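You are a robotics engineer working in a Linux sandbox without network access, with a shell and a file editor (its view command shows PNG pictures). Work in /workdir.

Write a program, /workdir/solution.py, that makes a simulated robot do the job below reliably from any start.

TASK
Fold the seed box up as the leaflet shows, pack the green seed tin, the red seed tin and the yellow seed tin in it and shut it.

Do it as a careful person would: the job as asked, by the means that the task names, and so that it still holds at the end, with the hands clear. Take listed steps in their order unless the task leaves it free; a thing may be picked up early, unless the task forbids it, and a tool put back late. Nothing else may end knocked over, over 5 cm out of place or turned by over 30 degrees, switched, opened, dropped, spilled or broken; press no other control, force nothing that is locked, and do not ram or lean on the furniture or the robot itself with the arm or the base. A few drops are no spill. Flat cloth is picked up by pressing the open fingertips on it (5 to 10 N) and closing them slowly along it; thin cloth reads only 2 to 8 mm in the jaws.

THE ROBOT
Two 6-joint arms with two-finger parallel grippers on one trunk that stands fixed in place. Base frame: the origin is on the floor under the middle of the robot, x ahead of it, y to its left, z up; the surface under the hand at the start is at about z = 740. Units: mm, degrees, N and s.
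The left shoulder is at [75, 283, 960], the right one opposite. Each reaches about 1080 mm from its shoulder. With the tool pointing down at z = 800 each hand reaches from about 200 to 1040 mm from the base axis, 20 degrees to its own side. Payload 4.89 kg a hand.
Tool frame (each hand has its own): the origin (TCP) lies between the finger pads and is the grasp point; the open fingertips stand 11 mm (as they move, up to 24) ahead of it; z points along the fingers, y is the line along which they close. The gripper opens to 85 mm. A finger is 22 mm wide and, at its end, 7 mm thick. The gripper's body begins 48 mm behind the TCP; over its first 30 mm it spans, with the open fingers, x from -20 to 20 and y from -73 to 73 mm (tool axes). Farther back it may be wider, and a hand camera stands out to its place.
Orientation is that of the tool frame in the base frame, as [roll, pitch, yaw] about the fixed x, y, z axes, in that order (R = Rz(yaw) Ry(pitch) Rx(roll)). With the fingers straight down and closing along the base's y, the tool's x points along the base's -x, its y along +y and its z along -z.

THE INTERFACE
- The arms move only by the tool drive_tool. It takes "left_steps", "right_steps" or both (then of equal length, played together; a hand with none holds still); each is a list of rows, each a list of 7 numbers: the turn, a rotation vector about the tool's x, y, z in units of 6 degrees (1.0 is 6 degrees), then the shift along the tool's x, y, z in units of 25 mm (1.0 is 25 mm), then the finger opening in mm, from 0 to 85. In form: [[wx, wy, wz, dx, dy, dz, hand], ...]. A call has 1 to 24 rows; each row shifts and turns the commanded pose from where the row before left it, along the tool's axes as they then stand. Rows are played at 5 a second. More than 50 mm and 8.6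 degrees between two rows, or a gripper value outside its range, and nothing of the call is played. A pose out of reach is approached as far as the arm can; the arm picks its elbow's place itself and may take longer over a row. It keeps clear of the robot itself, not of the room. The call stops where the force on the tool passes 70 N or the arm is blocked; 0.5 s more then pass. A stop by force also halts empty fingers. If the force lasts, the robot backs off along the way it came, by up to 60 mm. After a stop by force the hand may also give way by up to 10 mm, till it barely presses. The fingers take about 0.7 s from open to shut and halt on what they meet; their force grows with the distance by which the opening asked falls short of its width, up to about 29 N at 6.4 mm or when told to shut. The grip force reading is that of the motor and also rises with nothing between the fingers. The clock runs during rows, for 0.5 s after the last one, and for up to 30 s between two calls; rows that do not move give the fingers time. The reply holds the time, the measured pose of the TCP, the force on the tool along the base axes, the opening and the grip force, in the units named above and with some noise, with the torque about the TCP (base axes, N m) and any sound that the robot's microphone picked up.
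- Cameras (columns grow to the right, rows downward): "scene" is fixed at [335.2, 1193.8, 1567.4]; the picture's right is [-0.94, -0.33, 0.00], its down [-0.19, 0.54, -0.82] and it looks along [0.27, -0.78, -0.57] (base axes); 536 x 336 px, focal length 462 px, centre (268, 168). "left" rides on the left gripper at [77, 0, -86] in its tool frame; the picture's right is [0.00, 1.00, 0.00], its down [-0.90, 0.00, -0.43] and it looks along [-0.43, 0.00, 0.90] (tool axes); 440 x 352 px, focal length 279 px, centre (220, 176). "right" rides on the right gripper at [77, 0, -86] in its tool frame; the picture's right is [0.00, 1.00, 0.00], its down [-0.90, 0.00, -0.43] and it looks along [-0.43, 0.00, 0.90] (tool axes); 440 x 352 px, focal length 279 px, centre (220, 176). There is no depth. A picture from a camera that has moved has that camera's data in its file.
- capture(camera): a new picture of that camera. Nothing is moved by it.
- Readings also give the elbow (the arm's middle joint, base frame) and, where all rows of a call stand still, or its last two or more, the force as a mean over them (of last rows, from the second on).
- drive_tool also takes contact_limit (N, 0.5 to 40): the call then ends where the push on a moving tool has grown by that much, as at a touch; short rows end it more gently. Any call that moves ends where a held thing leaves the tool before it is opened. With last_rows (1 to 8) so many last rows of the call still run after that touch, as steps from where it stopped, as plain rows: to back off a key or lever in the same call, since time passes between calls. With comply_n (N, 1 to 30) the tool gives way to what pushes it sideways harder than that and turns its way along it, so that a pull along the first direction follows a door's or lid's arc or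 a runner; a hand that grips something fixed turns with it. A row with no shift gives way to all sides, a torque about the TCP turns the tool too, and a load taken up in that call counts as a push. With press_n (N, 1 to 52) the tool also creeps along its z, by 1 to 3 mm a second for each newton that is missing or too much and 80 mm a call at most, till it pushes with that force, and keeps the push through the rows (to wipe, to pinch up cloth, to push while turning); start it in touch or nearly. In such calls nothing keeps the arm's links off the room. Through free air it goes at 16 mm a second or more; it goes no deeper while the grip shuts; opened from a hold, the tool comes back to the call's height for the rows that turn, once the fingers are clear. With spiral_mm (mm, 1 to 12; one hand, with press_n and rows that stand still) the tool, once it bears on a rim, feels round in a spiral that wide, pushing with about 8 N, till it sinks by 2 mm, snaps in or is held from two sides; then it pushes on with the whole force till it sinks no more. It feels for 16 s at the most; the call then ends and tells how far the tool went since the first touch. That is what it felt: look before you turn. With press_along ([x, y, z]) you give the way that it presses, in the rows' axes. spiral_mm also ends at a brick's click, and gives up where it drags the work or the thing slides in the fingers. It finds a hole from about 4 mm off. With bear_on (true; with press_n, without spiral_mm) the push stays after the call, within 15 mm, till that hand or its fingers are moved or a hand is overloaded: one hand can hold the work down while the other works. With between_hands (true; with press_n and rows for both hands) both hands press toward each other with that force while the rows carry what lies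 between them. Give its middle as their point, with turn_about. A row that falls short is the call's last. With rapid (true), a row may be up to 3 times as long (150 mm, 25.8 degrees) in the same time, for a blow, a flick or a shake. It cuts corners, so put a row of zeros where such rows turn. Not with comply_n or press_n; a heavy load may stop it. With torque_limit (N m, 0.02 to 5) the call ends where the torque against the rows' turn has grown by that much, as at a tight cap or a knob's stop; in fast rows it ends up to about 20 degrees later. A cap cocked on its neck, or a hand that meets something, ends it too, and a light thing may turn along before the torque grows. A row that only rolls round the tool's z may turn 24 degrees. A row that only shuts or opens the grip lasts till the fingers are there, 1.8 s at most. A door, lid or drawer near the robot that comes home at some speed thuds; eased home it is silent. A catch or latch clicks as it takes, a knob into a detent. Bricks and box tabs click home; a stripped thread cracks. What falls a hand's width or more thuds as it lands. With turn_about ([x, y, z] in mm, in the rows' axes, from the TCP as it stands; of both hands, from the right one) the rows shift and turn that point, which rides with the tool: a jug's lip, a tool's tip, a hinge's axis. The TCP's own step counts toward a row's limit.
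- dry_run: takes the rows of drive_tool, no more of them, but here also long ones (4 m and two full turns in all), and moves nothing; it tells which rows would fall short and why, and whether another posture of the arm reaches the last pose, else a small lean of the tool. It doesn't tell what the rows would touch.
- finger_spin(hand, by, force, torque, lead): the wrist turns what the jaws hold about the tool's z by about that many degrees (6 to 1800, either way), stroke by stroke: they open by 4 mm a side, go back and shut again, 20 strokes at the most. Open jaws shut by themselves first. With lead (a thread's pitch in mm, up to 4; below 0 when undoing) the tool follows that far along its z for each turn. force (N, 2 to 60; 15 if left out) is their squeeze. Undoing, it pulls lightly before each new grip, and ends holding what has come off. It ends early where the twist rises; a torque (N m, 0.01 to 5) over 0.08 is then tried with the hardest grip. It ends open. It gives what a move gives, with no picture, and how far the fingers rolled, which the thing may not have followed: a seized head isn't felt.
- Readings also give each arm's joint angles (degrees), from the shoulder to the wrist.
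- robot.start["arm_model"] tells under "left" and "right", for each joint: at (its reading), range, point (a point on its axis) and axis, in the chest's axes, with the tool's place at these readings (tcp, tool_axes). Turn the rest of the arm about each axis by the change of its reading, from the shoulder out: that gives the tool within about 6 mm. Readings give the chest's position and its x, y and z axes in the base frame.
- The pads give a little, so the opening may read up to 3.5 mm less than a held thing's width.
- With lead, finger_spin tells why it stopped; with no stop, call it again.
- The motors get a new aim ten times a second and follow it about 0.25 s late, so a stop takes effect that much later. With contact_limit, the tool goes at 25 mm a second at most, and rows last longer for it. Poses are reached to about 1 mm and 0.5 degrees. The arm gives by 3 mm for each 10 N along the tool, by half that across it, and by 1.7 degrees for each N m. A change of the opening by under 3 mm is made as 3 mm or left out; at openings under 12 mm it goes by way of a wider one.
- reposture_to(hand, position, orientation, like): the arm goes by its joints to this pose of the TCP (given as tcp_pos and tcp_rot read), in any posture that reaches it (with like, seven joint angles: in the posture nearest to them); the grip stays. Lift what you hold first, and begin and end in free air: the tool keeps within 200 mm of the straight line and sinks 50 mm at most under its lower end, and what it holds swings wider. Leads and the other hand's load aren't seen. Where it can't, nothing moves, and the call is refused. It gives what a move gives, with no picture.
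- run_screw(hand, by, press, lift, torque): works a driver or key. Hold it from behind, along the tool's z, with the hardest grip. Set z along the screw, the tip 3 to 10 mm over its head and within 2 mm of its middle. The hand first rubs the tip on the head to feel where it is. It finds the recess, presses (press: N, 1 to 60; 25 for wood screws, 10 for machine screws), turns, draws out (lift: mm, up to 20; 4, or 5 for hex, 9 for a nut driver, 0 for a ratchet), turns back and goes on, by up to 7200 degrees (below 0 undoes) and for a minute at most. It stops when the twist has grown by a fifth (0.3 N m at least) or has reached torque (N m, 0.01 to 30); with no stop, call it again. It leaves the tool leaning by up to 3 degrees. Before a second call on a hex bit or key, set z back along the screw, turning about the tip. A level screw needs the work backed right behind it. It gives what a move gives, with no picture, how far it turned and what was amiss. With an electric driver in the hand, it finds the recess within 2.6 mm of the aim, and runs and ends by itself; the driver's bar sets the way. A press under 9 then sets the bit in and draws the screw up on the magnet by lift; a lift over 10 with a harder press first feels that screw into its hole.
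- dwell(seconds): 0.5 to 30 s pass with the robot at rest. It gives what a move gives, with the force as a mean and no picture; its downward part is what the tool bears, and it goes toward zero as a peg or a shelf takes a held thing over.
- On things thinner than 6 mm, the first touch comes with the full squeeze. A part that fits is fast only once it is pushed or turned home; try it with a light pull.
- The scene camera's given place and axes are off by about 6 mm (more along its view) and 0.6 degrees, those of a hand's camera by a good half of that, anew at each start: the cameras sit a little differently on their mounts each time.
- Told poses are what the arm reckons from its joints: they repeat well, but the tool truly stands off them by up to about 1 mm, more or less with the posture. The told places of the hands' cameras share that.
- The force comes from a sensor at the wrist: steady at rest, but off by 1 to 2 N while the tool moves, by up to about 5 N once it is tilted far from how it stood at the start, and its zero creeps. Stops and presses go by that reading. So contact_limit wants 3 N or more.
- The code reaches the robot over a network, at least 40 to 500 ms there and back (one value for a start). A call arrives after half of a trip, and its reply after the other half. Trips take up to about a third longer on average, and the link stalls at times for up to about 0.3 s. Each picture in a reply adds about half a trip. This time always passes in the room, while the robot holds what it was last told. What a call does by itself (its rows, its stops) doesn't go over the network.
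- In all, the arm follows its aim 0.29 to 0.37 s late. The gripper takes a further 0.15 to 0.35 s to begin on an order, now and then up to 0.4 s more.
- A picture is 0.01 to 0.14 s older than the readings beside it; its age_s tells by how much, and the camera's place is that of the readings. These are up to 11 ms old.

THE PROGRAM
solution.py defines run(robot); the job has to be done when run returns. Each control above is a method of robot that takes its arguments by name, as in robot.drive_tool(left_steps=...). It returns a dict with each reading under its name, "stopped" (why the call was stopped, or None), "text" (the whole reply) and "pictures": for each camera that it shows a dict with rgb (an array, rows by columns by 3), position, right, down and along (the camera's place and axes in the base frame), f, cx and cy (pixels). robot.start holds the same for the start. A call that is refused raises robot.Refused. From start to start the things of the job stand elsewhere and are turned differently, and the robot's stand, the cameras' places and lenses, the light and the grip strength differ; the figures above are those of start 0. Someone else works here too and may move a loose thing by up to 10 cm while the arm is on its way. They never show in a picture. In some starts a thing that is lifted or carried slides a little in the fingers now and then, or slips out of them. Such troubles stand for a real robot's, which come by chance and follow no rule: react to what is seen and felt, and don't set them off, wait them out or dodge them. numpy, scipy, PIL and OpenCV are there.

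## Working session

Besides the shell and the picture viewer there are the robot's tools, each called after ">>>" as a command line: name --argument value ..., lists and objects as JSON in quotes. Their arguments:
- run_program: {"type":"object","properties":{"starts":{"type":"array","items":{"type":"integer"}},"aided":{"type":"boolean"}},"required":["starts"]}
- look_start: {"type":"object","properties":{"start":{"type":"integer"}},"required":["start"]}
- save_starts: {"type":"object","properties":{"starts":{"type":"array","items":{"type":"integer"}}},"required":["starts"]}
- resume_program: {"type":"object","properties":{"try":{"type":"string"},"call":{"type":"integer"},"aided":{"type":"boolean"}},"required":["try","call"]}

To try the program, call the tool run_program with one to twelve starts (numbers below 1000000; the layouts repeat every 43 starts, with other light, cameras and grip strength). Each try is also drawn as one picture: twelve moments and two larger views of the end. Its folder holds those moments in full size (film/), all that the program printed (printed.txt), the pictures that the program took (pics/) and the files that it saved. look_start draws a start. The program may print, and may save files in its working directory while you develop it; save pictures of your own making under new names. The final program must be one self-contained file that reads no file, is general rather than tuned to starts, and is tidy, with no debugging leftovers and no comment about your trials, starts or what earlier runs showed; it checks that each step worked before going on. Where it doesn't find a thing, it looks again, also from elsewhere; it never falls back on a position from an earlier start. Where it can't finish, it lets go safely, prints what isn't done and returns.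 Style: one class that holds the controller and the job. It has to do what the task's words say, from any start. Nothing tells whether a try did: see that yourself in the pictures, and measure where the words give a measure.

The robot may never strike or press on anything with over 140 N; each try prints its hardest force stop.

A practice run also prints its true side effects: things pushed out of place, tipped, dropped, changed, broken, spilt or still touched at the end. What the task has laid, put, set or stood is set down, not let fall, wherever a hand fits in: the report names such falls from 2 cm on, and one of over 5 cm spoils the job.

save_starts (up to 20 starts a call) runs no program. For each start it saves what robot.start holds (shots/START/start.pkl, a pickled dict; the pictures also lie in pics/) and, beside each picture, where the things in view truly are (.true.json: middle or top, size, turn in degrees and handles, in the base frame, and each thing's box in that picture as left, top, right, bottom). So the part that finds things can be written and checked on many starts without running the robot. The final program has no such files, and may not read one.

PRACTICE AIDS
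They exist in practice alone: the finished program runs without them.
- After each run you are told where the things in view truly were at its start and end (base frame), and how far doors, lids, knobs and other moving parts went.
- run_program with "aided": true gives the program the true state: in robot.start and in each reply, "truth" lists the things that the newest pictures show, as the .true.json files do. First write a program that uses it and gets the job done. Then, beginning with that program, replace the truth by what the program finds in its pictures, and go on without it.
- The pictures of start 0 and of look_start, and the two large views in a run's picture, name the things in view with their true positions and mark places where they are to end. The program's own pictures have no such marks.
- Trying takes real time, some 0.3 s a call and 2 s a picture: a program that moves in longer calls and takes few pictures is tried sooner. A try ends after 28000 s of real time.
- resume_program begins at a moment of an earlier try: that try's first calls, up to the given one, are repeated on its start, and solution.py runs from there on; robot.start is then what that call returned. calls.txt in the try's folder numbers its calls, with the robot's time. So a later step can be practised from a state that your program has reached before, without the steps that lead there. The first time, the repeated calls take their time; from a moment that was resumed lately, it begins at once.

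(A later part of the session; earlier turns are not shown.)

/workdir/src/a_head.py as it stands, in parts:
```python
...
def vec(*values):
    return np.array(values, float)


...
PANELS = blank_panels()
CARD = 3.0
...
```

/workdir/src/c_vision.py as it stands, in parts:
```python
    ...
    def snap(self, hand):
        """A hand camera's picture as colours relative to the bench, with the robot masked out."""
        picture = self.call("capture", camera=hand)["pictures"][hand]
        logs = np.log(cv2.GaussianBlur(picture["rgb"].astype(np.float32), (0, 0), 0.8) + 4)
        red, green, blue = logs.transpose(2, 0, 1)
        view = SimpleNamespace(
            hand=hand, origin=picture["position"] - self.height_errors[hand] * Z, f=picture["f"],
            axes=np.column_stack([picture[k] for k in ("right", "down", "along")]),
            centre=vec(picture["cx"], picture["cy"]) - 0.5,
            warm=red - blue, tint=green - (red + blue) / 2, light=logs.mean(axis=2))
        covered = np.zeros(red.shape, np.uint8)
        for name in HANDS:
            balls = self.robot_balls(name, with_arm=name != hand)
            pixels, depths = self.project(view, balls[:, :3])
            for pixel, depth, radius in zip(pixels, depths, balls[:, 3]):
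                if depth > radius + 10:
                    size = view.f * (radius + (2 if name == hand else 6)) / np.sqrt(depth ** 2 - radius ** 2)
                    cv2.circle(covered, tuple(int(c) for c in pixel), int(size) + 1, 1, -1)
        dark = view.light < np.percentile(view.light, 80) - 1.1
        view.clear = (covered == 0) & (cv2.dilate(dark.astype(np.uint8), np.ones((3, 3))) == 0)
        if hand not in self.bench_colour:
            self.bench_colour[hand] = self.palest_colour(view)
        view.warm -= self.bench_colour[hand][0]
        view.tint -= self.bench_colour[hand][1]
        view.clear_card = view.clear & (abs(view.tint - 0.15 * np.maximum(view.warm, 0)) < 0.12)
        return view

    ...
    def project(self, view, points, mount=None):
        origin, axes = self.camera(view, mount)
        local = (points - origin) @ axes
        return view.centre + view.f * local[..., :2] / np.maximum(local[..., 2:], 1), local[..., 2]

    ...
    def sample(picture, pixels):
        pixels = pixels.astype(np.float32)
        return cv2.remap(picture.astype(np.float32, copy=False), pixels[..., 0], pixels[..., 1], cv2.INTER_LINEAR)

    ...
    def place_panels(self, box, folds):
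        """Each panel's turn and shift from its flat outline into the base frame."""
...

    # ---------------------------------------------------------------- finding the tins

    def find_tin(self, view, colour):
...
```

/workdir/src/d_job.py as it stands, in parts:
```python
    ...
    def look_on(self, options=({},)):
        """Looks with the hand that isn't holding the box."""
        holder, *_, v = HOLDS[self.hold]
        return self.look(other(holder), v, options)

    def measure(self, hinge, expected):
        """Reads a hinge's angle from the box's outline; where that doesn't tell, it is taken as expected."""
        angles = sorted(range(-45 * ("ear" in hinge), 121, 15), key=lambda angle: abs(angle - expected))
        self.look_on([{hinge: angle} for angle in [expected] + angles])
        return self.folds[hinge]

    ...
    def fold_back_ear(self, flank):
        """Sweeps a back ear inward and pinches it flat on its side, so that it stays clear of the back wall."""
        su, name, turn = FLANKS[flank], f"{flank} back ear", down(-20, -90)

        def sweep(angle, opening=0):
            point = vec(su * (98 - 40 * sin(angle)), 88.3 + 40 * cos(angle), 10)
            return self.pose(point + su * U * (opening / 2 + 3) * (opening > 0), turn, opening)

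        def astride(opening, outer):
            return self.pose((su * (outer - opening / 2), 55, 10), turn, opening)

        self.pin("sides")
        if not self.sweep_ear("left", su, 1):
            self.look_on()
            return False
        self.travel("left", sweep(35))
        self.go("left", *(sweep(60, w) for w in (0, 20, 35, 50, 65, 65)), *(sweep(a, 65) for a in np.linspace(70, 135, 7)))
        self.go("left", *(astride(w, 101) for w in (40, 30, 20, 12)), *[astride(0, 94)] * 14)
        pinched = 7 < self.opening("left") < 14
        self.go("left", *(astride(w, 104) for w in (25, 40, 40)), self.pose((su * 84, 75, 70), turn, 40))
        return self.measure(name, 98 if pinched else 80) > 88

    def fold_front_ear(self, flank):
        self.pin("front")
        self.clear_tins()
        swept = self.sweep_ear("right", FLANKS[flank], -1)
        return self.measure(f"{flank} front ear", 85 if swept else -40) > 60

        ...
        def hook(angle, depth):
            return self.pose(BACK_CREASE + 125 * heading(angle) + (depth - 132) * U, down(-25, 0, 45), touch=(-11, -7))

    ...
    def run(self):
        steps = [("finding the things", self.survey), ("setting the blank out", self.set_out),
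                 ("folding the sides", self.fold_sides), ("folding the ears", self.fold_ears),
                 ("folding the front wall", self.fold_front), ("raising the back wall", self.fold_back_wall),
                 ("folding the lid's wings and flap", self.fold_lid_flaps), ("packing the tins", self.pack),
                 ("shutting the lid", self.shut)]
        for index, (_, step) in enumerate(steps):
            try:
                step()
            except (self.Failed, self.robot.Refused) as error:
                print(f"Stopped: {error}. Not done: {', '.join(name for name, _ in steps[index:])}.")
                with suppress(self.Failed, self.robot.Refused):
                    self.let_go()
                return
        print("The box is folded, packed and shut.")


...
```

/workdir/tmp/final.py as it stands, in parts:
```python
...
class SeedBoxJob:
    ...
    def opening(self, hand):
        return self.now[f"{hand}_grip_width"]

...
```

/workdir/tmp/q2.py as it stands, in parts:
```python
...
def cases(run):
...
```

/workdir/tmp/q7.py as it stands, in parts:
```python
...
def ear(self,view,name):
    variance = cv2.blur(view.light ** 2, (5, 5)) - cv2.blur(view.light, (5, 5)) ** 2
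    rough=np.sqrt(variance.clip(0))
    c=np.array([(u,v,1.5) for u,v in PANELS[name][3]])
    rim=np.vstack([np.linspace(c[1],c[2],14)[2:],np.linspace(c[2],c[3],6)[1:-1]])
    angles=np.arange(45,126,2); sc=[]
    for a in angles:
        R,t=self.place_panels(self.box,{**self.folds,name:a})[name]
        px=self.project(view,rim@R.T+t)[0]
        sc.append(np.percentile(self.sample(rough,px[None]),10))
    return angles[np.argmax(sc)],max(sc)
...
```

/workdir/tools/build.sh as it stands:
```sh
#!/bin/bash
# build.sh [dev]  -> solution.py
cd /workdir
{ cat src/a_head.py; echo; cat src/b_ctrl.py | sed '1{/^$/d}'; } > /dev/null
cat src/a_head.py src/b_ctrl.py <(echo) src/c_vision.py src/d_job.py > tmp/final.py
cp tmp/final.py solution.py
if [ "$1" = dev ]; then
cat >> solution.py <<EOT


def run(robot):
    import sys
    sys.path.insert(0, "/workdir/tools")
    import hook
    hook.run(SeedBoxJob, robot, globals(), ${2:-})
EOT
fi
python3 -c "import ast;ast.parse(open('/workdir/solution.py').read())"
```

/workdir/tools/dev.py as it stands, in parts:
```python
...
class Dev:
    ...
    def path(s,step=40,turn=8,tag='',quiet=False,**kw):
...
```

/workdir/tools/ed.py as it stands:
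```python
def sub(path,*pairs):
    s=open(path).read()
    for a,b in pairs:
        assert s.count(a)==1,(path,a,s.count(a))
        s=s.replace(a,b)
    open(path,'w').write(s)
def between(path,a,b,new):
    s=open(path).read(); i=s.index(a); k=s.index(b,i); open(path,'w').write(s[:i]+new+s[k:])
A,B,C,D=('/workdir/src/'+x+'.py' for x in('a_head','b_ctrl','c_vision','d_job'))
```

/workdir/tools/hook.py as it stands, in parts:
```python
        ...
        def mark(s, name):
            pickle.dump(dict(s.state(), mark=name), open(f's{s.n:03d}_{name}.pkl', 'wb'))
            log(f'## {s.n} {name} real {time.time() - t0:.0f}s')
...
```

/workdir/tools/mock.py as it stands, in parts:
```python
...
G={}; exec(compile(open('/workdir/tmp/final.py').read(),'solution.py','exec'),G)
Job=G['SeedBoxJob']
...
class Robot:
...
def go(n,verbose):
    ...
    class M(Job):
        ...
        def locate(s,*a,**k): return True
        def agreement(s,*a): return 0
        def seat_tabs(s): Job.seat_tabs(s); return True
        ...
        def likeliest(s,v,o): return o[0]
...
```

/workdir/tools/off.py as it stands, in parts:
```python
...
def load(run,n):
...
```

```bash
cd /workdir; python3 - <<'E'
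import sys; sys.path.insert(0,'tools')
from ed import *
sub(C,('''        covered = np.zeros(red.shape, np.uint8)
''','''        view.rough = np.sqrt((cv2.blur(view.light ** 2, (5, 5)) - cv2.blur(view.light, (5, 5)) ** 2).clip(0))
        covered = np.zeros(red.shape, np.uint8)
'''),
('''        variance = cv2.blur(view.light ** 2, (5, 5)) - cv2.blur(view.light, (5, 5)) ** 2
        smoothness = np.clip(2 - np.sqrt(cv2.erode(variance, np.ones((5, 5))).clip(0)) / 0.012, -1, 1)
''','''        smoothness = np.clip(2 - cv2.erode(view.rough, np.ones((5, 5))) / 0.012, -1, 1)
'''),
('''    # ---------------------------------------------------------------- finding the tins
''','''    def ear_angle(self, view, name):
        """The angle at which an ear's fluted top edge shows against the box's floor; 0 if it doesn't."""
        _, root, bend, end, _ = (vec(u, v, CARD / 2) for u, v in PANELS[name][3])
        rim = np.vstack([np.linspace(root, bend, 14)[2:], np.linspace(bend, end, 6)[1:-1]])
        contrasts = {0: 0.04}
        for angle in range(45, 126, 2):
            turn, shift = self.place_panels(self.box, {**self.folds, name: angle})[name]
            pixels = self.project(view, rim @ turn.T + shift)[0]
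            contrasts[angle] = np.percentile(self.sample(view.rough, pixels[None]), 10)
        return max(contrasts, key=contrasts.get)

    # ---------------------------------------------------------------- finding the tins
'''))
sub(D,('''        """Reads a hinge's angle from the box's outline; where that doesn't tell, it is taken as expected."""
''','''        """Reads a hinge's angle from a picture; of angles that look alike, the one nearest the expected."""
'''),
('''        self.look_on([{hinge: angle} for angle in [expected] + angles])
''','''        view = self.look_on([{hinge: angle} for angle in [expected] + angles])
        if "ear" in hinge and self.folds[hinge] > 15:
            self.folds[hinge] = self.ear_angle(view, hinge)
'''),
('''        pinched = 7 < self.opening("left") < 14
''',''),
('''self.measure(name, 98 if pinched else 80) > 88''','''self.measure(name, 98) > 90'''),
('''85 if swept else -40) > 60''','''85 if swept else -40) > 70'''))
E
tools/build.sh dev; sed -i 's/def agreement(s,\*a): return 0/def agreement(s,*a): return 0\n        def ear_angle(s,v,n): return 98\n        def bench_border(s,*a): return None/' tools/mock.py; python3 tools/mock.py 2 17 5 2>&1 | grep -i "front \|back_wall\|Error\|Stopped"
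cat > tmp/q8.py <<'E'
import sys,re; sys.path.insert(0,'tools'); sys.path.insert(0,'tmp')
from off import *
from q2 import cases
import time
for run in ('035_start13','036_start4','033_start18','036_start8'):
    out=[]
    for _,n,h in cases(run):
        if not h.endswith('ear'): continue
        j,v=load(run,n); t=time.time()
        j.look_on=lambda options:(lambda o:(j.folds.update(o),j.locate([v],unsure=o),v)[-1])(j.likeliest(v,options))
        out.append((h,round(v.tf.get(h,999)),round(j.measure(h,98 if 'back' in h else 85)),round(time.time()-t,1)))
    print(run,out)
E
python3 tmp/q8.py
```

```text
17 front 456 station [566. 260.   0.] calls 251 pics 49 t 648 {'survey': 2, 'set_out': 97, 'fold_sides': 66, 'fold_ears': 94, 'fold_front': 82, 'fold_back_wall': 29, 'fold_lid_flaps': 130, 'pack': 85, 'shut': 50}
    raise_front_wall<fold_front {'gap': 97, 'ml': 425, 'mr': 206, 'low': 162, 'jl': 15, 'jr': -65}
    roll_inner_wall<fold_front {'gap': 28, 'ml': 425, 'mr': 133, 'low': 78, 'jl': 15, 'jr': 40}
    seat_tabs<fold_front {'gap': 51, 'ml': 425, 'mr': 135, 'low': 162, 'jl': 15, 'jr': 39}
    pin<raise_back_wall {'gap': 42, 'ml': 374, 'mr': 134, 'low': 144, 'jl': 28, 'jr': 41}
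    raise_back_wall<fold_back_wall {'gap': 115, 'ml': 426, 'mr': 142, 'low': 72, 'jl': 76, 'jr': 41}
5 front 648 station [758.  90.   0.] calls 258 pics 51 t 657 {'survey': 2, 'set_out': 112, 'fold_sides': 66, 'fold_ears': 94, 'fold_front': 82, 'fold_back_wall': 29, 'fold_lid_flaps': 130, 'pack': 79, 'shut': 50}
    raise_front_wall<fold_front {'gap': 98, 'ml': 208, 'mr': 145, 'low': 162, 'jl': -3, 'jr': -85}
    roll_inner_wall<fold_front {'gap': 28, 'ml': 208, 'mr': 96, 'low': 109, 'jl': -3, 'jr': 22}
    seat_tabs<fold_front {'gap': 51, 'ml': 208, 'mr': 99, 'low': 162, 'jl': -3, 'jr': 21}
    pin<raise_back_wall {'gap': 42, 'ml': 198, 'mr': 93, 'low': 147, 'jl': 5, 'jr': 22}
    raise_back_wall<fold_back_wall {'gap': 115, 'ml': 266, 'mr': 96, 'low': 22, 'jl': -21, 'jr': 22}
035_start13 [('near back ear', 99, 103, 0.4), ('far back ear', 99, 99, 0.4), ('near front ear', 85, 83, 0.3), ('far front ear', 82, 81, 0.4)]
036_start4 [('near back ear', 99, 101, 0.4), ('far back ear', 98, 101, 0.5), ('near front ear', 84, 85, 0.3), ('far front ear', 81, 79, 0.4)]
033_start18 [('near back ear', 98, 97, 0.4), ('far back ear', 98, 99, 0.5), ('near front ear', -41, 0, 0.4), ('near front ear', -40, 0, 0.3), ('near front ear', 81, 83, 0.3), ('far front ear', 80, 79, 0.4)]
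036_start8 [('near back ear', 99, 101, 0.3), ('far back ear', 98, 99, 0.5), ('near front ear', 84, 85, 0.3), ('far front ear', 81, 79, 0.4)]
```

>>> run_program --starts '[17,5,14,15,16,19]' --aided true

```text
start 17: the program ran to its end; ended at 188 s after 96 calls; force stops 0; side effects: seedbox is still touched; picture: runs/038_start17/film.png
truly, at the start (base frame, mm): seed box middle [596.0, 141.0, 741.0], turned -11.0 degrees; seed tin middle [630.0, -158.0, 749.0], turned -112.0 degrees; seed box inside top [596.0, 143.0, 743.0], turned -11.0 degrees; seed tin middle [546.0, -324.0, 749.0], turned 128.0 degrees; seed tin middle [789.0, -189.0, 749.0], turned -3.0 degrees; seed box back wall middle [618.0, 256.0, 741.0], turned to -0.0 degrees (shut 90.0, open 0.0); seed box right back ear middle [738.0, 232.0, 741.0], turned to 0.0 degrees (shut 90.0, open 0.0); seed box right side middle [716.0, 118.0, 741.0], turned to 0.0 degrees (shut 90.0, open 0.0); seed box lid middle [640.0, 366.0, 741.0], turned to 0.0 degrees (shut 90.0, open 0.0); seed box right lid wing middle [750.0, 348.0, 741.0], turned to 0.0 degrees (shut 90.0, open 0.0); seed box left back ear middle [498.0, 279.0, 741.0], turned to 0.0 degrees (shut 90.0, open 0.0); seed box left side middle [476.0, 164.0, 741.0], turned to 0.0 degrees (shut 90.0, open 0.0); seed box left lid wing middle [530.0, 391.0, 741.0], turned to 0.0 degrees (shut 90.0, open 0.0); seed box front wall middle [574.0, 26.0, 741.0], turned to -0.0 degrees (shut 90.0, open 0.0); seed box right front ear middle [693.0, 2.0, 741.0], turned to -0.0 degrees (shut 90.0, open 0.0); seed box wall top middle [568.0, -3.0, 741.0], turned to -0.0 degrees (shut 90.0, open 0.0)
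truly, at the end (base frame, mm): seed box middle [561.0, 258.0, 741.0], turned -2.0 degrees; seed tin middle [630.0, -158.0, 749.0], turned -112.0 degrees; seed box inside top [561.0, 260.0, 743.0], turned -2.0 degrees; seed tin middle [546.0, -324.0, 749.0], turned 128.0 degrees; seed tin middle [789.0, -189.0, 749.0], turned -3.0 degrees; seed box front wall middle [557.0, 141.0, 742.0], turned to 0.1 degrees (shut 90.0, open 0.0); seed box left side middle [466.0, 261.0, 767.0], turned to 93.4 degrees (shut 90.0, open 0.0); seed box wall top middle [557.0, 112.0, 742.0], turned to -0.0 degrees (shut 90.0, open 0.0); seed box right side middle [683.0, 255.0, 742.0], turned to 0.3 degrees (shut 90.0, open 0.0); seed box left front ear middle [445.0, 150.0, 768.0], turned to -37.7 degrees (shut 90.0, open 0.0); seed box inner wall middle [556.0, 84.0, 742.0], turned to -0.0 degrees (shut 90.0, open 0.0); seed box right front ear middle [679.0, 137.0, 742.0], turned to 0.0 degrees (shut 90.0, open 0.0); seed box back wall middle [564.0, 375.0, 742.0], turned to 0.1 degrees (shut 90.0, open 0.0); seed box left back ear middle [451.0, 372.0, 768.0], turned to -37.7 degrees (shut 90.0, open 0.0); seed box right back ear middle [686.0, 372.0, 742.0], turned to 0.2 degrees (shut 90.0, open 0.0); seed box lid middle [567.0, 487.0, 742.0], turned to -0.1 degrees (shut 90.0, open 0.0)
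truly, parts that move: seed box back wall turns from 90 (shut) to 0 (open) degrees: -0 at the start, -0 to 0.2 on the way, 0.1 at the end; seed box right back ear turns from 90 (shut) to 0 (open) degrees: 0 at the start, 0 to 0.2 on the way, 0.2 at the end; seed box right side turns from 90 (shut) to 0 (open) degrees: 0 at the start, 0 to 0.3 on the way, 0.3 at the end; seed box lid turns from 90 (shut) to 0 (open) degrees: 0 at the start, -0.1 to 0 on the way, -0.1 at the end; seed box right lid wing turns from 90 (shut) to 0 (open) degrees: 0 at the start, 0 to 0.1 on the way, 0.1 at the end; seed box left back ear turns from 90 (shut) to 0 (open) degrees: 0 at the start, -72.7 to 0.2 on the way, -37.7 at the end; seed box left side turns from 90 (shut) to 0 (open) degrees: 0 at the start, -0.2 to 159.2 on the way, 93.4 at the end; seed box left lid wing turns from 90 (shut) to 0 (open) degrees: 0 at the start, 0 to 0.1 on the way, 0.1 at the end
survey ok: call 3, 2s, real 7s
set_out ok: call 77, 144s, real 223s
tep()
    ~~~~^^
  File "/workdir/tools/hook.py", line 109, in step
    job.mark(name); real(); job.done = job.done + [name]
                    ~~~~^^
  File "solution.py", line 984, in fold_sides
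    self.repeat(f"the {flank} side doesn't stay up", self.fold_side, flank)
    ~~~~~~~~~~~^^^^^^^^^^^^^^^^^^^^^^^^^^^^^^^^^^^^^^^^^^^^^^^^^^^^^^^^^^^^
  File "/workdir/tools/hook.py", line 88, in repeat
    return Job.repeat(s, what, wrapper, *a, **k)
           ~~~~~~~~~~^^^^^^^^^^^^^^^^^^^^^^^^^^^
  File "solution.py", line 919, in repeat
    if action(*arguments):
       ~~~~~~^^^^^^^^^^^^
  File "/workdir/tools/hook.py", line 83, in wrapper
    try: ok = action(*a)
              ~~~~~~^^^^
  File "solution.py", line 980, in fold_side
    return self.measure(name, self.folds[name]) > 78
           ~~~~~~~~~~~~^^^^^^^^^^^^^^^^^^^^^^^^
  File "solution.py", line 655, in measure
    self.folds[hinge] = self.ear_angle(view, hinge)
                        ~~~~~~~~~~~~~~^^^^^^^^^^^^^
  File "solution.py", line 567, in ear_angle
    _, root, bend, end, _ = (vec(u, v, CARD / 2) for u, v in PANELS[name][3])
    ^^^^^^^^^^^^^^^^^^^^^
ValueError: not enough values to unpack (expected 5, got 4)

BW=0 FW=0 IW=-0 LBE=-38 LFE=-38 LS=93 L=-0 RBE=0 RFE=0 RS=0 WT=-0

start 5: the program ran to its end; ended at 193 s after 84 calls; force stops 0; side effects: seedbox is still touched; picture: runs/038_start5/film.png
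truly, at the start (base frame, mm): seed box middle [829.0, 102.0, 741.0], turned 23.0 degrees; seed tin middle [751.0, -225.0, 749.0], turned -167.0 degrees; seed box inside top [828.0, 104.0, 743.0], turned 23.0 degrees; seed tin middle [715.0, -110.0, 749.0], turned 125.0 degrees; seed tin middle [956.0, -222.0, 749.0], turned -109.0 degrees; seed box left lid wing middle [635.0, 273.0, 741.0], turned to 0.0 degrees (shut 90.0, open 0.0); seed box left back ear middle [671.0, 162.0, 741.0], turned to 0.0 degrees (shut 90.0, open 0.0); seed box lid middle [739.0, 313.0, 741.0], turned to 0.0 degrees (shut 90.0, open 0.0); seed box back wall middle [783.0, 210.0, 741.0], turned to -0.0 degrees (shut 90.0, open 0.0); seed box lid flap middle [697.0, 412.0, 741.0], turned to 0.0 degrees (shut 90.0, open 0.0); seed box left side middle [716.0, 54.0, 741.0], turned to 0.0 degrees (shut 90.0, open 0.0); seed box right lid wing middle [841.0, 360.0, 741.0], turned to 0.0 degrees (shut 90.0, open 0.0); seed box right back ear middle [895.0, 257.0, 741.0], turned to 0.0 degrees (shut 90.0, open 0.0); seed box left front ear middle [762.0, -54.0, 741.0], turned to -0.0 degrees (shut 90.0, open 0.0); seed box right side middle [941.0, 150.0, 741.0], turned to 0.0 degrees (shut 90.0, open 0.0); seed box front wall middle [875.0, -6.0, 741.0], turned to -0.0 degrees (shut 90.0, open 0.0)
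truly, at the end (base frame, mm): seed box middle [756.0, 90.0, 741.0], turned 0.0 degrees; seed tin middle [787.0, -296.0, 749.0], turned -114.0 degrees; seed box inside top [756.0, 92.0, 743.0], turned 0.0 degrees; seed tin middle [701.0, -361.0, 749.0], turned 125.0 degrees; seed tin middle [956.0, -222.0, 749.0], turned -109.0 degrees; seed box front wall middle [756.0, -27.0, 742.0], turned to 0.1 degrees (shut 90.0, open 0.0); seed box left side middle [661.0, 91.0, 767.0], turned to 94.9 degrees (shut 90.0, open 0.0); seed box wall top middle [756.0, -56.0, 742.0], turned to 0.0 degrees (shut 90.0, open 0.0); seed box right side middle [878.0, 90.0, 742.0], turned to 0.3 degrees (shut 90.0, open 0.0); seed box left front ear middle [642.0, -20.0, 769.0], turned to -41.6 degrees (shut 90.0, open 0.0); seed box inner wall middle [756.0, -84.0, 742.0], turned to 0.0 degrees (shut 90.0, open 0.0); seed box right front ear middle [878.0, -27.0, 742.0], turned to 0.3 degrees (shut 90.0, open 0.0); seed box back wall middle [756.0, 208.0, 742.0], turned to 0.1 degrees (shut 90.0, open 0.0); seed box left back ear middle [642.0, 200.0, 768.0], turned to -41.4 degrees (shut 90.0, open 0.0); seed box right back ear middle [878.0, 207.0, 742.0], turned to 0.2 degrees (shut 90.0, open 0.0); seed box lid middle [756.0, 320.0, 742.0], turned to -0.1 degrees (shut 90.0, open 0.0)
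truly, parts that move: seed box left lid wing turns from 90 (shut) to 0 (open) degrees: 0 at the start, -0.5 to 0 on the way, -0.1 at the end; seed box left back ear turns from 90 (shut) to 0 (open) degrees: 0 at the start, -75 to 0.7 on the way, -41.4 at the end; seed box lid turns from 90 (shut) to 0 (open) degrees: 0 at the start, -0.1 to 0 on the way, -0.1 at the end; seed box back wall turns from 90 (shut) to 0 (open) degrees: -0 at the start, -0 to 0.2 on the way, 0.1 at the end; seed box lid flap turns from 90 (shut) to 0 (open) degrees: 0 at the start, 0 to 0 on the way, 0 at the end; seed box left side turns from 90 (shut) to 0 (open) degrees: 0 at the start, -0.8 to 160.1 on the way, 94.9 at the end; seed box right lid wing turns from 90 (shut) to 0 (open) degrees: 0 at the start, 0 to 0.1 on the way, 0.1 at the end; seed box right back ear turns from 90 (shut) to 0 (open) degrees: 0 at the start, 0 to 0.2 on the way, 0.2 at the end
survey ok: call 3, 2s, real 6s
set_out ok: call 65, 142s, real 207s
tep()
    ~~~~^^
  File "/workdir/tools/hook.py", line 109, in step
    job.mark(name); real(); job.done = job.done + [name]
                    ~~~~^^
  File "solution.py", line 984, in fold_sides
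    self.repeat(f"the {flank} side doesn't stay up", self.fold_side, flank)
    ~~~~~~~~~~~^^^^^^^^^^^^^^^^^^^^^^^^^^^^^^^^^^^^^^^^^^^^^^^^^^^^^^^^^^^^
  File "/workdir/tools/hook.py", line 88, in repeat
    return Job.repeat(s, what, wrapper, *a, **k)
           ~~~~~~~~~~^^^^^^^^^^^^^^^^^^^^^^^^^^^
  File "solution.py", line 919, in repeat
    if action(*arguments):
       ~~~~~~^^^^^^^^^^^^
  File "/workdir/tools/hook.py", line 83, in wrapper
    try: ok = action(*a)
              ~~~~~~^^^^
  File "solution.py", line 980, in fold_side
    return self.measure(name, self.folds[name]) > 78
           ~~~~~~~~~~~~^^^^^^^^^^^^^^^^^^^^^^^^
  File "solution.py", line 655, in measure
    self.folds[hinge] = self.ear_angle(view, hinge)
                        ~~~~~~~~~~~~~~^^^^^^^^^^^^^
  File "solution.py", line 567, in ear_angle
    _, root, bend, end, _ = (vec(u, v, CARD / 2) for u, v in PANELS[name][3])
    ^^^^^^^^^^^^^^^^^^^^^
ValueError: not enough values to unpack (expected 5, got 4)

BW=0 FW=0 IW=0 LBE=-41 LFE=-42 LS=95 L=-0 RBE=0 RFE=0 RS=0 WT=0

start 14: the program ran to its end; ended at 138 s after 67 calls; force stops 0; side effects: seedbox is still touched; picture: runs/038_start14/film.png
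truly, at the start (base frame, mm): seed box middle [762.0, 68.0, 741.0], turned 7.0 degrees; seed tin middle [849.0, -387.0, 749.0], turned 18.0 degrees; seed box inside top [762.0, 69.0, 743.0], turned 7.0 degrees; seed tin middle [764.0, -231.0, 749.0], turned 90.0 degrees; seed tin middle [967.0, -128.0, 749.0], turned 59.0 degrees; seed box lid middle [735.0, 295.0, 741.0], turned to 0.0 degrees (shut 90.0, open 0.0); seed box left lid wing middle [623.0, 285.0, 741.0], turned to 0.0 degrees (shut 90.0, open 0.0); seed box back wall middle [748.0, 184.0, 741.0], turned to -0.0 degrees (shut 90.0, open 0.0); seed box left back ear middle [627.0, 169.0, 741.0], turned to 0.0 degrees (shut 90.0, open 0.0); seed box lid flap middle [722.0, 402.0, 741.0], turned to 0.0 degrees (shut 90.0, open 0.0); seed box right lid wing middle [845.0, 312.0, 741.0], turned to 0.0 degrees (shut 90.0, open 0.0); seed box right back ear middle [869.0, 198.0, 741.0], turned to 0.0 degrees (shut 90.0, open 0.0); seed box left side middle [641.0, 53.0, 741.0], turned to 0.0 degrees (shut 90.0, open 0.0); seed box right side middle [883.0, 82.0, 741.0], turned to 0.0 degrees (shut 90.0, open 0.0); seed box front wall middle [776.0, -49.0, 741.0], turned to -0.0 degrees (shut 90.0, open 0.0); seed box left front ear middle [655.0, -64.0, 741.0], turned to -0.0 degrees (shut 90.0, open 0.0)
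truly, at the end (base frame, mm): seed box middle [711.0, 149.0, 741.0], turned 0.0 degrees; seed tin middle [849.0, -387.0, 749.0], turned 18.0 degrees; seed box inside top [711.0, 151.0, 743.0], turned 0.0 degrees; seed tin middle [764.0, -231.0, 749.0], turned 90.0 degrees; seed tin middle [967.0, -128.0, 749.0], turned 59.0 degrees; seed box front wall middle [710.0, 32.0, 742.0], turned to 0.1 degrees (shut 90.0, open 0.0); seed box left side middle [616.0, 150.0, 767.0], turned to 94.8 degrees (shut 90.0, open 0.0); seed box wall top middle [710.0, 3.0, 742.0], turned to -0.0 degrees (shut 90.0, open 0.0); seed box right side middle [833.0, 148.0, 742.0], turned to 0.3 degrees (shut 90.0, open 0.0); seed box left front ear middle [596.0, 40.0, 769.0], turned to -41.8 degrees (shut 90.0, open 0.0); seed box inner wall middle [710.0, -25.0, 742.0], turned to 0.0 degrees (shut 90.0, open 0.0); seed box right front ear middle [832.0, 31.0, 742.0], turned to -0.0 degrees (shut 90.0, open 0.0); seed box back wall middle [711.0, 266.0, 742.0], turned to 0.1 degrees (shut 90.0, open 0.0); seed box left back ear middle [598.0, 259.0, 768.0], turned to -41.4 degrees (shut 90.0, open 0.0); seed box right back ear middle [833.0, 265.0, 742.0], turned to 0.3 degrees (shut 90.0, open 0.0); seed box lid middle [712.0, 378.0, 742.0], turned to -0.1 degrees (shut 90.0, open 0.0)
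truly, parts that move: seed box lid turns from 90 (shut) to 0 (open) degrees: 0 at the start, -0.1 to 0 on the way, -0.1 at the end; seed box left lid wing turns from 90 (shut) to 0 (open) degrees: 0 at the start, 0 to 0 on the way, 0 at the end; seed box back wall turns from 90 (shut) to 0 (open) degrees: -0 at the start, -0 to 0.1 on the way, 0.1 at the end; seed box left back ear turns from 90 (shut) to 0 (open) degrees: 0 at the start, -75.4 to 0.2 on the way, -41.4 at the end; seed box lid flap turns from 90 (shut) to 0 (open) degrees: 0 at the start, 0 to 0 on the way, 0 at the end; seed box right lid wing turns from 90 (shut) to 0 (open) degrees: 0 at the start, 0 to 0 on the way, 0 at the end; seed box right back ear turns from 90 (shut) to 0 (open) degrees: 0 at the start, 0 to 0.3 on the way, 0.3 at the end; seed box left side turns from 90 (shut) to 0 (open) degrees: 0 at the start, -0.3 to 160.3 on the way, 94.8 at the end
survey ok: call 3, 2s, real 6s
set_out ok: call 48, 92s, real 137s
tep()
    ~~~~^^
  File "/workdir/tools/hook.py", line 109, in step
    job.mark(name); real(); job.done = job.done + [name]
                    ~~~~^^
  File "solution.py", line 984, in fold_sides
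    self.repeat(f"the {flank} side doesn't stay up", self.fold_side, flank)
    ~~~~~~~~~~~^^^^^^^^^^^^^^^^^^^^^^^^^^^^^^^^^^^^^^^^^^^^^^^^^^^^^^^^^^^^
  File "/workdir/tools/hook.py", line 88, in repeat
    return Job.repeat(s, what, wrapper, *a, **k)
           ~~~~~~~~~~^^^^^^^^^^^^^^^^^^^^^^^^^^^
  File "solution.py", line 919, in repeat
    if action(*arguments):
       ~~~~~~^^^^^^^^^^^^
  File "/workdir/tools/hook.py", line 83, in wrapper
    try: ok = action(*a)
              ~~~~~~^^^^
  File "solution.py", line 980, in fold_side
    return self.measure(name, self.folds[name]) > 78
           ~~~~~~~~~~~~^^^^^^^^^^^^^^^^^^^^^^^^
  File "solution.py", line 655, in measure
    self.folds[hinge] = self.ear_angle(view, hinge)
                        ~~~~~~~~~~~~~~^^^^^^^^^^^^^
  File "solution.py", line 567, in ear_angle
    _, root, bend, end, _ = (vec(u, v, CARD / 2) for u, v in PANELS[name][3])
    ^^^^^^^^^^^^^^^^^^^^^
ValueError: not enough values to unpack (expected 5, got 4)

BW=0 FW=0 IW=0 LBE=-41 LFE=-42 LS=95 L=-0 RBE=0 RFE=-0 RS=0 WT=-0

start 15: the program ran to its end; ended at 112 s after 58 calls; force stops 0; side effects: seedbox is still touched; picture: runs/038_start15/film.png
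truly, at the start (base frame, mm): seed box middle [628.0, 144.0, 741.0], turned 1.0 degrees; seed tin middle [911.0, -42.0, 749.0], turned 92.0 degrees; seed box inside top [628.0, 146.0, 743.0], turned 1.0 degrees; seed tin middle [688.0, -144.0, 749.0], turned -114.0 degrees; seed tin middle [803.0, -159.0, 749.0], turned 67.0 degrees; seed box lid middle [622.0, 373.0, 741.0], turned to 0.0 degrees (shut 90.0, open 0.0); seed box back wall middle [625.0, 261.0, 741.0], turned to -0.0 degrees (shut 90.0, open 0.0); seed box right lid wing middle [734.0, 379.0, 741.0], turned to 0.0 degrees (shut 90.0, open 0.0); seed box right back ear middle [747.0, 264.0, 741.0], turned to 0.0 degrees (shut 90.0, open 0.0); seed box left lid wing middle [510.0, 374.0, 741.0], turned to 0.0 degrees (shut 90.0, open 0.0); seed box left back ear middle [503.0, 258.0, 741.0], turned to 0.0 degrees (shut 90.0, open 0.0); seed box lid flap middle [619.0, 480.0, 741.0], turned to 0.0 degrees (shut 90.0, open 0.0); seed box right side middle [750.0, 147.0, 741.0], turned to 0.0 degrees (shut 90.0, open 0.0); seed box left side middle [506.0, 141.0, 741.0], turned to 0.0 degrees (shut 90.0, open 0.0); seed box front wall middle [631.0, 27.0, 741.0], turned to -0.0 degrees (shut 90.0, open 0.0); seed box inner wall middle [632.0, -31.0, 741.0], turned to -0.0 degrees (shut 90.0, open 0.0)
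truly, at the end (base frame, mm): seed box middle [613.0, 237.0, 741.0], turned -1.0 degrees; seed tin middle [911.0, -42.0, 749.0], turned 92.0 degrees; seed box inside top [613.0, 238.0, 743.0], turned -1.0 degrees; seed tin middle [688.0, -144.0, 749.0], turned -114.0 degrees; seed tin middle [803.0, -159.0, 749.0], turned 67.0 degrees; seed box front wall middle [611.0, 119.0, 742.0], turned to 0.1 degrees (shut 90.0, open 0.0); seed box left side middle [519.0, 238.0, 767.0], turned to 94.5 degrees (shut 90.0, open 0.0); seed box wall top middle [611.0, 90.0, 742.0], turned to -0.1 degrees (shut 90.0, open 0.0); seed box right side middle [735.0, 235.0, 742.0], turned to 0.3 degrees (shut 90.0, open 0.0); seed box left front ear middle [498.0, 128.0, 768.0], turned to -41.3 degrees (shut 90.0, open 0.0); seed box inner wall middle [611.0, 62.0, 742.0], turned to -0.0 degrees (shut 90.0, open 0.0); seed box right front ear middle [733.0, 117.0, 742.0], turned to 0.0 degrees (shut 90.0, open 0.0); seed box back wall middle [615.0, 354.0, 742.0], turned to 0.1 degrees (shut 90.0, open 0.0); seed box left back ear middle [502.0, 348.0, 768.0], turned to -40.7 degrees (shut 90.0, open 0.0); seed box right back ear middle [737.0, 351.0, 742.0], turned to 0.2 degrees (shut 90.0, open 0.0); seed box lid middle [616.0, 466.0, 742.0], turned to -0.1 degrees (shut 90.0, open 0.0)
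truly, parts that move: seed box lid turns from 90 (shut) to 0 (open) degrees: 0 at the start, -0.1 to 0 on the way, -0.1 at the end; seed box back wall turns from 90 (shut) to 0 (open) degrees: -0 at the start, -0 to 0.2 on the way, 0.1 at the end; seed box right lid wing turns from 90 (shut) to 0 (open) degrees: 0 at the start, 0 to 0.1 on the way, 0.1 at the end; seed box right back ear turns from 90 (shut) to 0 (open) degrees: 0 at the start, 0 to 0.2 on the way, 0.2 at the end; seed box left lid wing turns from 90 (shut) to 0 (open) degrees: 0 at the start, 0 to 0 on the way, 0 at the end; seed box left back ear turns from 90 (shut) to 0 (open) degrees: 0 at the start, -74.3 to 0.2 on the way, -40.7 at the end; seed box lid flap turns from 90 (shut) to 0 (open) degrees: 0 at the start, 0 to 0 on the way, 0 at the end; seed box right side turns from 90 (shut) to 0 (open) degrees: 0 at the start, 0 to 0.3 on the way, 0.3 at the end
survey ok: call 3, 2s, real 5s
set_out ok: call 39, 69s, real 105s
tep()
    ~~~~^^
  File "/workdir/tools/hook.py", line 109, in step
    job.mark(name); real(); job.done = job.done + [name]
                    ~~~~^^
  File "solution.py", line 984, in fold_sides
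    self.repeat(f"the {flank} side doesn't stay up", self.fold_side, flank)
    ~~~~~~~~~~~^^^^^^^^^^^^^^^^^^^^^^^^^^^^^^^^^^^^^^^^^^^^^^^^^^^^^^^^^^^^
  File "/workdir/tools/hook.py", line 88, in repeat
    return Job.repeat(s, what, wrapper, *a, **k)
           ~~~~~~~~~~^^^^^^^^^^^^^^^^^^^^^^^^^^^
  File "solution.py", line 919, in repeat
    if action(*arguments):
       ~~~~~~^^^^^^^^^^^^
  File "/workdir/tools/hook.py", line 83, in wrapper
    try: ok = action(*a)
              ~~~~~~^^^^
  File "solution.py", line 980, in fold_side
    return self.measure(name, self.folds[name]) > 78
           ~~~~~~~~~~~~^^^^^^^^^^^^^^^^^^^^^^^^
  File "solution.py", line 655, in measure
    self.folds[hinge] = self.ear_angle(view, hinge)
                        ~~~~~~~~~~~~~~^^^^^^^^^^^^^
  File "solution.py", line 567, in ear_angle
    _, root, bend, end, _ = (vec(u, v, CARD / 2) for u, v in PANELS[name][3])
    ^^^^^^^^^^^^^^^^^^^^^
ValueError: not enough values to unpack (expected 5, got 4)

BW=0 FW=0 IW=-0 LBE=-41 LFE=-41 LS=94 L=-0 RBE=0 RFE=0 RS=0 WT=-0

start 16: the program ran to its end; ended at 118 s after 69 calls; force stops 0; side effects: seedbox is still touched; picture: runs/038_start16/film.png
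truly, at the start (base frame, mm): seed box middle [747.0, 202.0, 741.0], turned 2.0 degrees; seed tin middle [956.0, -66.0, 749.0], turned 87.0 degrees; seed box inside top [746.0, 204.0, 743.0], turned 2.0 degrees; seed tin middle [783.0, -71.0, 749.0], turned 160.0 degrees; seed tin middle [727.0, -250.0, 749.0], turned 128.0 degrees; seed box left lid wing middle [627.0, 431.0, 741.0], turned to 0.0 degrees (shut 90.0, open 0.0); seed box left back ear middle [621.0, 315.0, 741.0], turned to 0.0 degrees (shut 90.0, open 0.0); seed box lid middle [739.0, 431.0, 741.0], turned to 0.0 degrees (shut 90.0, open 0.0); seed box back wall middle [743.0, 319.0, 741.0], turned to -0.0 degrees (shut 90.0, open 0.0); seed box left side middle [624.0, 198.0, 741.0], turned to 0.0 degrees (shut 90.0, open 0.0); seed box lid flap middle [736.0, 539.0, 741.0], turned to 0.0 degrees (shut 90.0, open 0.0); seed box right lid wing middle [851.0, 438.0, 741.0], turned to 0.0 degrees (shut 90.0, open 0.0); seed box inner wall middle [752.0, 28.0, 741.0], turned to -0.0 degrees (shut 90.0, open 0.0); seed box right back ear middle [865.0, 323.0, 741.0], turned to 0.0 degrees (shut 90.0, open 0.0); seed box left front ear middle [628.0, 81.0, 741.0], turned to -0.0 degrees (shut 90.0, open 0.0); seed box wall top middle [751.0, 56.0, 741.0], turned to -0.0 degrees (shut 90.0, open 0.0)
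truly, at the end (base frame, mm): seed box middle [707.0, 149.0, 741.0], turned 1.0 degrees; seed tin middle [956.0, -66.0, 749.0], turned 87.0 degrees; seed box inside top [707.0, 150.0, 743.0], turned 1.0 degrees; seed tin middle [793.0, -119.0, 749.0], turned 160.0 degrees; seed box front wall middle [708.0, 31.0, 742.0], turned to 0.1 degrees (shut 90.0, open 0.0); seed box left side middle [612.0, 147.0, 767.0], turned to 94.4 degrees (shut 90.0, open 0.0); seed box wall top middle [709.0, 3.0, 742.0], turned to 0.0 degrees (shut 90.0, open 0.0); seed box right side middle [829.0, 150.0, 742.0], turned to 0.3 degrees (shut 90.0, open 0.0); seed box left front ear middle [595.0, 37.0, 768.0], turned to -41.1 degrees (shut 90.0, open 0.0); seed box inner wall middle [709.0, -26.0, 742.0], turned to 0.0 degrees (shut 90.0, open 0.0); seed box right front ear middle [830.0, 33.0, 742.0], turned to 0.2 degrees (shut 90.0, open 0.0); seed box back wall middle [706.0, 266.0, 742.0], turned to 0.1 degrees (shut 90.0, open 0.0); seed box left back ear middle [592.0, 257.0, 768.0], turned to -40.9 degrees (shut 90.0, open 0.0); seed box right back ear middle [828.0, 267.0, 742.0], turned to 0.3 degrees (shut 90.0, open 0.0); seed box lid middle [704.0, 378.0, 742.0], turned to -0.1 degrees (shut 90.0, open 0.0); seed box left lid wing middle [592.0, 380.0, 742.0], turned to 0.0 degrees (shut 90.0, open 0.0)
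truly, parts that move: seed box left lid wing turns from 90 (shut) to 0 (open) degrees: 0 at the start, 0 to 0 on the way, 0 at the end; seed box left back ear turns from 90 (shut) to 0 (open) degrees: 0 at the start, -75.1 to 0.2 on the way, -40.9 at the end; seed box lid turns from 90 (shut) to 0 (open) degrees: 0 at the start, -0.1 to 0 on the way, -0.1 at the end; seed box back wall turns from 90 (shut) to 0 (open) degrees: -0 at the start, -0 to 0.2 on the way, 0.1 at the end; seed box left side turns from 90 (shut) to 0 (open) degrees: 0 at the start, -0.5 to 160.2 on the way, 94.4 at the end; seed box lid flap turns from 90 (shut) to 0 (open) degrees: 0 at the start, 0 to 0 on the way, 0 at the end; seed box right lid wing turns from 90 (shut) to 0 (open) degrees: 0 at the start, 0 to 0 on the way, 0 at the end; seed box inner wall turns from 90 (shut) to 0 (open) degrees: -0 at the start, -0 to -0 on the way, 0 at the end
survey ok: call 3, 2s, real 5s
set_out ok: call 50, 78s, real 120s
tep()
    ~~~~^^
  File "/workdir/tools/hook.py", line 109, in step
    job.mark(name); real(); job.done = job.done + [name]
                    ~~~~^^
  File "solution.py", line 984, in fold_sides
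    self.repeat(f"the {flank} side doesn't stay up", self.fold_side, flank)
    ~~~~~~~~~~~^^^^^^^^^^^^^^^^^^^^^^^^^^^^^^^^^^^^^^^^^^^^^^^^^^^^^^^^^^^^
  File "/workdir/tools/hook.py", line 88, in repeat
    return Job.repeat(s, what, wrapper, *a, **k)
           ~~~~~~~~~~^^^^^^^^^^^^^^^^^^^^^^^^^^^
  File "solution.py", line 919, in repeat
    if action(*arguments):
       ~~~~~~^^^^^^^^^^^^
  File "/workdir/tools/hook.py", line 83, in wrapper
    try: ok = action(*a)
              ~~~~~~^^^^
  File "solution.py", line 980, in fold_side
    return self.measure(name, self.folds[name]) > 78
           ~~~~~~~~~~~~^^^^^^^^^^^^^^^^^^^^^^^^
  File "solution.py", line 655, in measure
    self.folds[hinge] = self.ear_angle(view, hinge)
                        ~~~~~~~~~~~~~~^^^^^^^^^^^^^
  File "solution.py", line 567, in ear_angle
    _, root, bend, end, _ = (vec(u, v, CARD / 2) for u, v in PANELS[name][3])
    ^^^^^^^^^^^^^^^^^^^^^
ValueError: not enough values to unpack (expected 5, got 4)

BW=0 FW=0 IW=0 LBE=-41 LFE=-41 LS=94 L=-0 RBE=0 RFE=0 RS=0 WT=0

start 19: the program ran to its end; ended at 142 s after 77 calls; force stops 0; side effects: seedbox is still touched; picture: runs/038_start19/film.png
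truly, at the start (base frame, mm): seed box middle [713.0, 176.0, 741.0], turned -4.0 degrees; seed tin middle [684.0, -119.0, 749.0], turned 108.0 degrees; seed box inside top [713.0, 177.0, 743.0], turned -4.0 degrees; seed tin middle [836.0, -110.0, 749.0], turned -120.0 degrees; seed tin middle [789.0, -223.0, 749.0], turned 34.0 degrees; seed box back wall middle [721.0, 293.0, 741.0], turned to -0.0 degrees (shut 90.0, open 0.0); seed box left back ear middle [599.0, 300.0, 741.0], turned to 0.0 degrees (shut 90.0, open 0.0); seed box lid middle [728.0, 404.0, 741.0], turned to 0.0 degrees (shut 90.0, open 0.0); seed box left lid wing middle [616.0, 415.0, 741.0], turned to 0.0 degrees (shut 90.0, open 0.0); seed box right back ear middle [842.0, 284.0, 741.0], turned to 0.0 degrees (shut 90.0, open 0.0); seed box left side middle [591.0, 183.0, 741.0], turned to 0.0 degrees (shut 90.0, open 0.0); seed box right lid wing middle [840.0, 401.0, 741.0], turned to 0.0 degrees (shut 90.0, open 0.0); seed box right side middle [835.0, 168.0, 741.0], turned to 0.0 degrees (shut 90.0, open 0.0); seed box lid flap middle [735.0, 512.0, 741.0], turned to 0.0 degrees (shut 90.0, open 0.0); seed box front wall middle [706.0, 59.0, 741.0], turned to -0.0 degrees (shut 90.0, open 0.0); seed box left front ear middle [584.0, 66.0, 741.0], turned to -0.0 degrees (shut 90.0, open 0.0)
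truly, at the end (base frame, mm): seed box middle [658.0, 196.0, 741.0], turned -2.0 degrees; seed box inside top [659.0, 198.0, 743.0], turned -2.0 degrees; seed tin middle [836.0, -110.0, 749.0], turned -120.0 degrees; seed tin middle [789.0, -223.0, 749.0], turned 34.0 degrees; seed box front wall middle [654.0, 79.0, 742.0], turned to 0.1 degrees (shut 90.0, open 0.0); seed box left side middle [564.0, 200.0, 767.0], turned to 94.3 degrees (shut 90.0, open 0.0); seed box wall top middle [653.0, 50.0, 742.0], turned to -0.0 degrees (shut 90.0, open 0.0); seed box right side middle [781.0, 192.0, 742.0], turned to 0.3 degrees (shut 90.0, open 0.0); seed box left front ear middle [541.0, 90.0, 768.0], turned to -40.3 degrees (shut 90.0, open 0.0); seed box inner wall middle [652.0, 22.0, 742.0], turned to -0.0 degrees (shut 90.0, open 0.0); seed box right front ear middle [776.0, 75.0, 742.0], turned to -0.0 degrees (shut 90.0, open 0.0); seed box back wall middle [663.0, 314.0, 742.0], turned to 0.1 degrees (shut 90.0, open 0.0); seed box left back ear middle [549.0, 310.0, 768.0], turned to -40.3 degrees (shut 90.0, open 0.0); seed box right back ear middle [784.0, 309.0, 742.0], turned to 0.2 degrees (shut 90.0, open 0.0); seed box lid middle [666.0, 426.0, 742.0], turned to -0.1 degrees (shut 90.0, open 0.0); seed box left lid wing middle [555.0, 433.0, 742.0], turned to 0.0 degrees (shut 90.0, open 0.0)
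truly, parts that move: seed box back wall turns from 90 (shut) to 0 (open) degrees: -0 at the start, -0 to 0.1 on the way, 0.1 at the end; seed box left back ear turns from 90 (shut) to 0 (open) degrees: 0 at the start, -75 to 0.3 on the way, -40.3 at the end; seed box lid turns from 90 (shut) to 0 (open) degrees: 0 at the start, -0.1 to 0 on the way, -0.1 at the end; seed box left lid wing turns from 90 (shut) to 0 (open) degrees: 0 at the start, 0 to 0 on the way, 0 at the end; seed box right back ear turns from 90 (shut) to 0 (open) degrees: 0 at the start, 0 to 0.2 on the way, 0.2 at the end; seed box left side turns from 90 (shut) to 0 (open) degrees: 0 at the start, -0.4 to 159.9 on the way, 94.3 at the end; seed box right lid wing turns from 90 (shut) to 0 (open) degrees: 0 at the start, 0 to 0 on the way, 0 at the end; seed box right side turns from 90 (shut) to 0 (open) degrees: 0 at the start, 0 to 0.3 on the way, 0.3 at the end
survey ok: call 3, 2s, real 6s
set_out ok: call 58, 99s, real 155s
tep()
    ~~~~^^
  File "/workdir/tools/hook.py", line 109, in step
    job.mark(name); real(); job.done = job.done + [name]
                    ~~~~^^
  File "solution.py", line 984, in fold_sides
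    self.repeat(f"the {flank} side doesn't stay up", self.fold_side, flank)
    ~~~~~~~~~~~^^^^^^^^^^^^^^^^^^^^^^^^^^^^^^^^^^^^^^^^^^^^^^^^^^^^^^^^^^^^
  File "/workdir/tools/hook.py", line 88, in repeat
    return Job.repeat(s, what, wrapper, *a, **k)
           ~~~~~~~~~~^^^^^^^^^^^^^^^^^^^^^^^^^^^
  File "solution.py", line 919, in repeat
    if action(*arguments):
       ~~~~~~^^^^^^^^^^^^
  File "/workdir/tools/hook.py", line 83, in wrapper
    try: ok = action(*a)
              ~~~~~~^^^^
  File "solution.py", line 980, in fold_side
    return self.measure(name, self.folds[name]) > 78
           ~~~~~~~~~~~~^^^^^^^^^^^^^^^^^^^^^^^^
  File "solution.py", line 655, in measure
    self.folds[hinge] = self.ear_angle(view, hinge)
                        ~~~~~~~~~~~~~~^^^^^^^^^^^^^
  File "solution.py", line 567, in ear_angle
    _, root, bend, end, _ = (vec(u, v, CARD / 2) for u, v in PANELS[name][3])
    ^^^^^^^^^^^^^^^^^^^^^
ValueError: not enough values to unpack (expected 5, got 4)

BW=0 FW=0 IW=-0 LBE=-40 LFE=-40 LS=94 L=-0 RBE=0 RFE=-0 RS=0 WT=-0
```

```bash
cd /workdir; python3 - <<'E'
import sys; sys.path.insert(0,'tools')
from ed import *
sub(D,('''        angles = sorted(range(-45 * ("ear" in hinge), 121, 15), key=lambda angle: abs(angle - expected))
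''','''        is_ear = hinge.endswith(" ear")
        angles = sorted(range(-45 * is_ear, 121, 15), key=lambda angle: abs(angle - expected))
'''),('''if "ear" in hinge and self''','''if is_ear and self'''),
('''            except (self.Failed, self.robot.Refused) as error:
                print''','''            except Exception as error:
                print'''))
sub('tools/hook.py',("job.mark(name); real(); job.done","job.mark(name)\n            try: real()\n            except Job.Failed: raise\n            except Exception: print(traceback.format_exc()[-400:]); raise\n            job.done"))
sub('tools/mock.py',("def ear_angle(s,v,n): return 98","def ear_angle(s,v,n): assert len(G['PANELS'][n][3])==5; return 98"))
E
grep -n '" in ' src/*.py | grep -v "for " | cut -c1-140; tools/build.sh dev; python3 tools/mock.py 1 17 | tail -3
```

```text
src/b_ctrl.py:164:            if "left the tool" in stop and not carrying:
src/b_ctrl.py:166:            elif "left the tool" in stop or (stop and "contact_limit" in options):
   slide yellow [ 789. -189.] -> [ 739 -191]
The box is folded, packed and shut.
17 front 456 station [566. 260.   0.] calls 251 pics 49 t 648 
```

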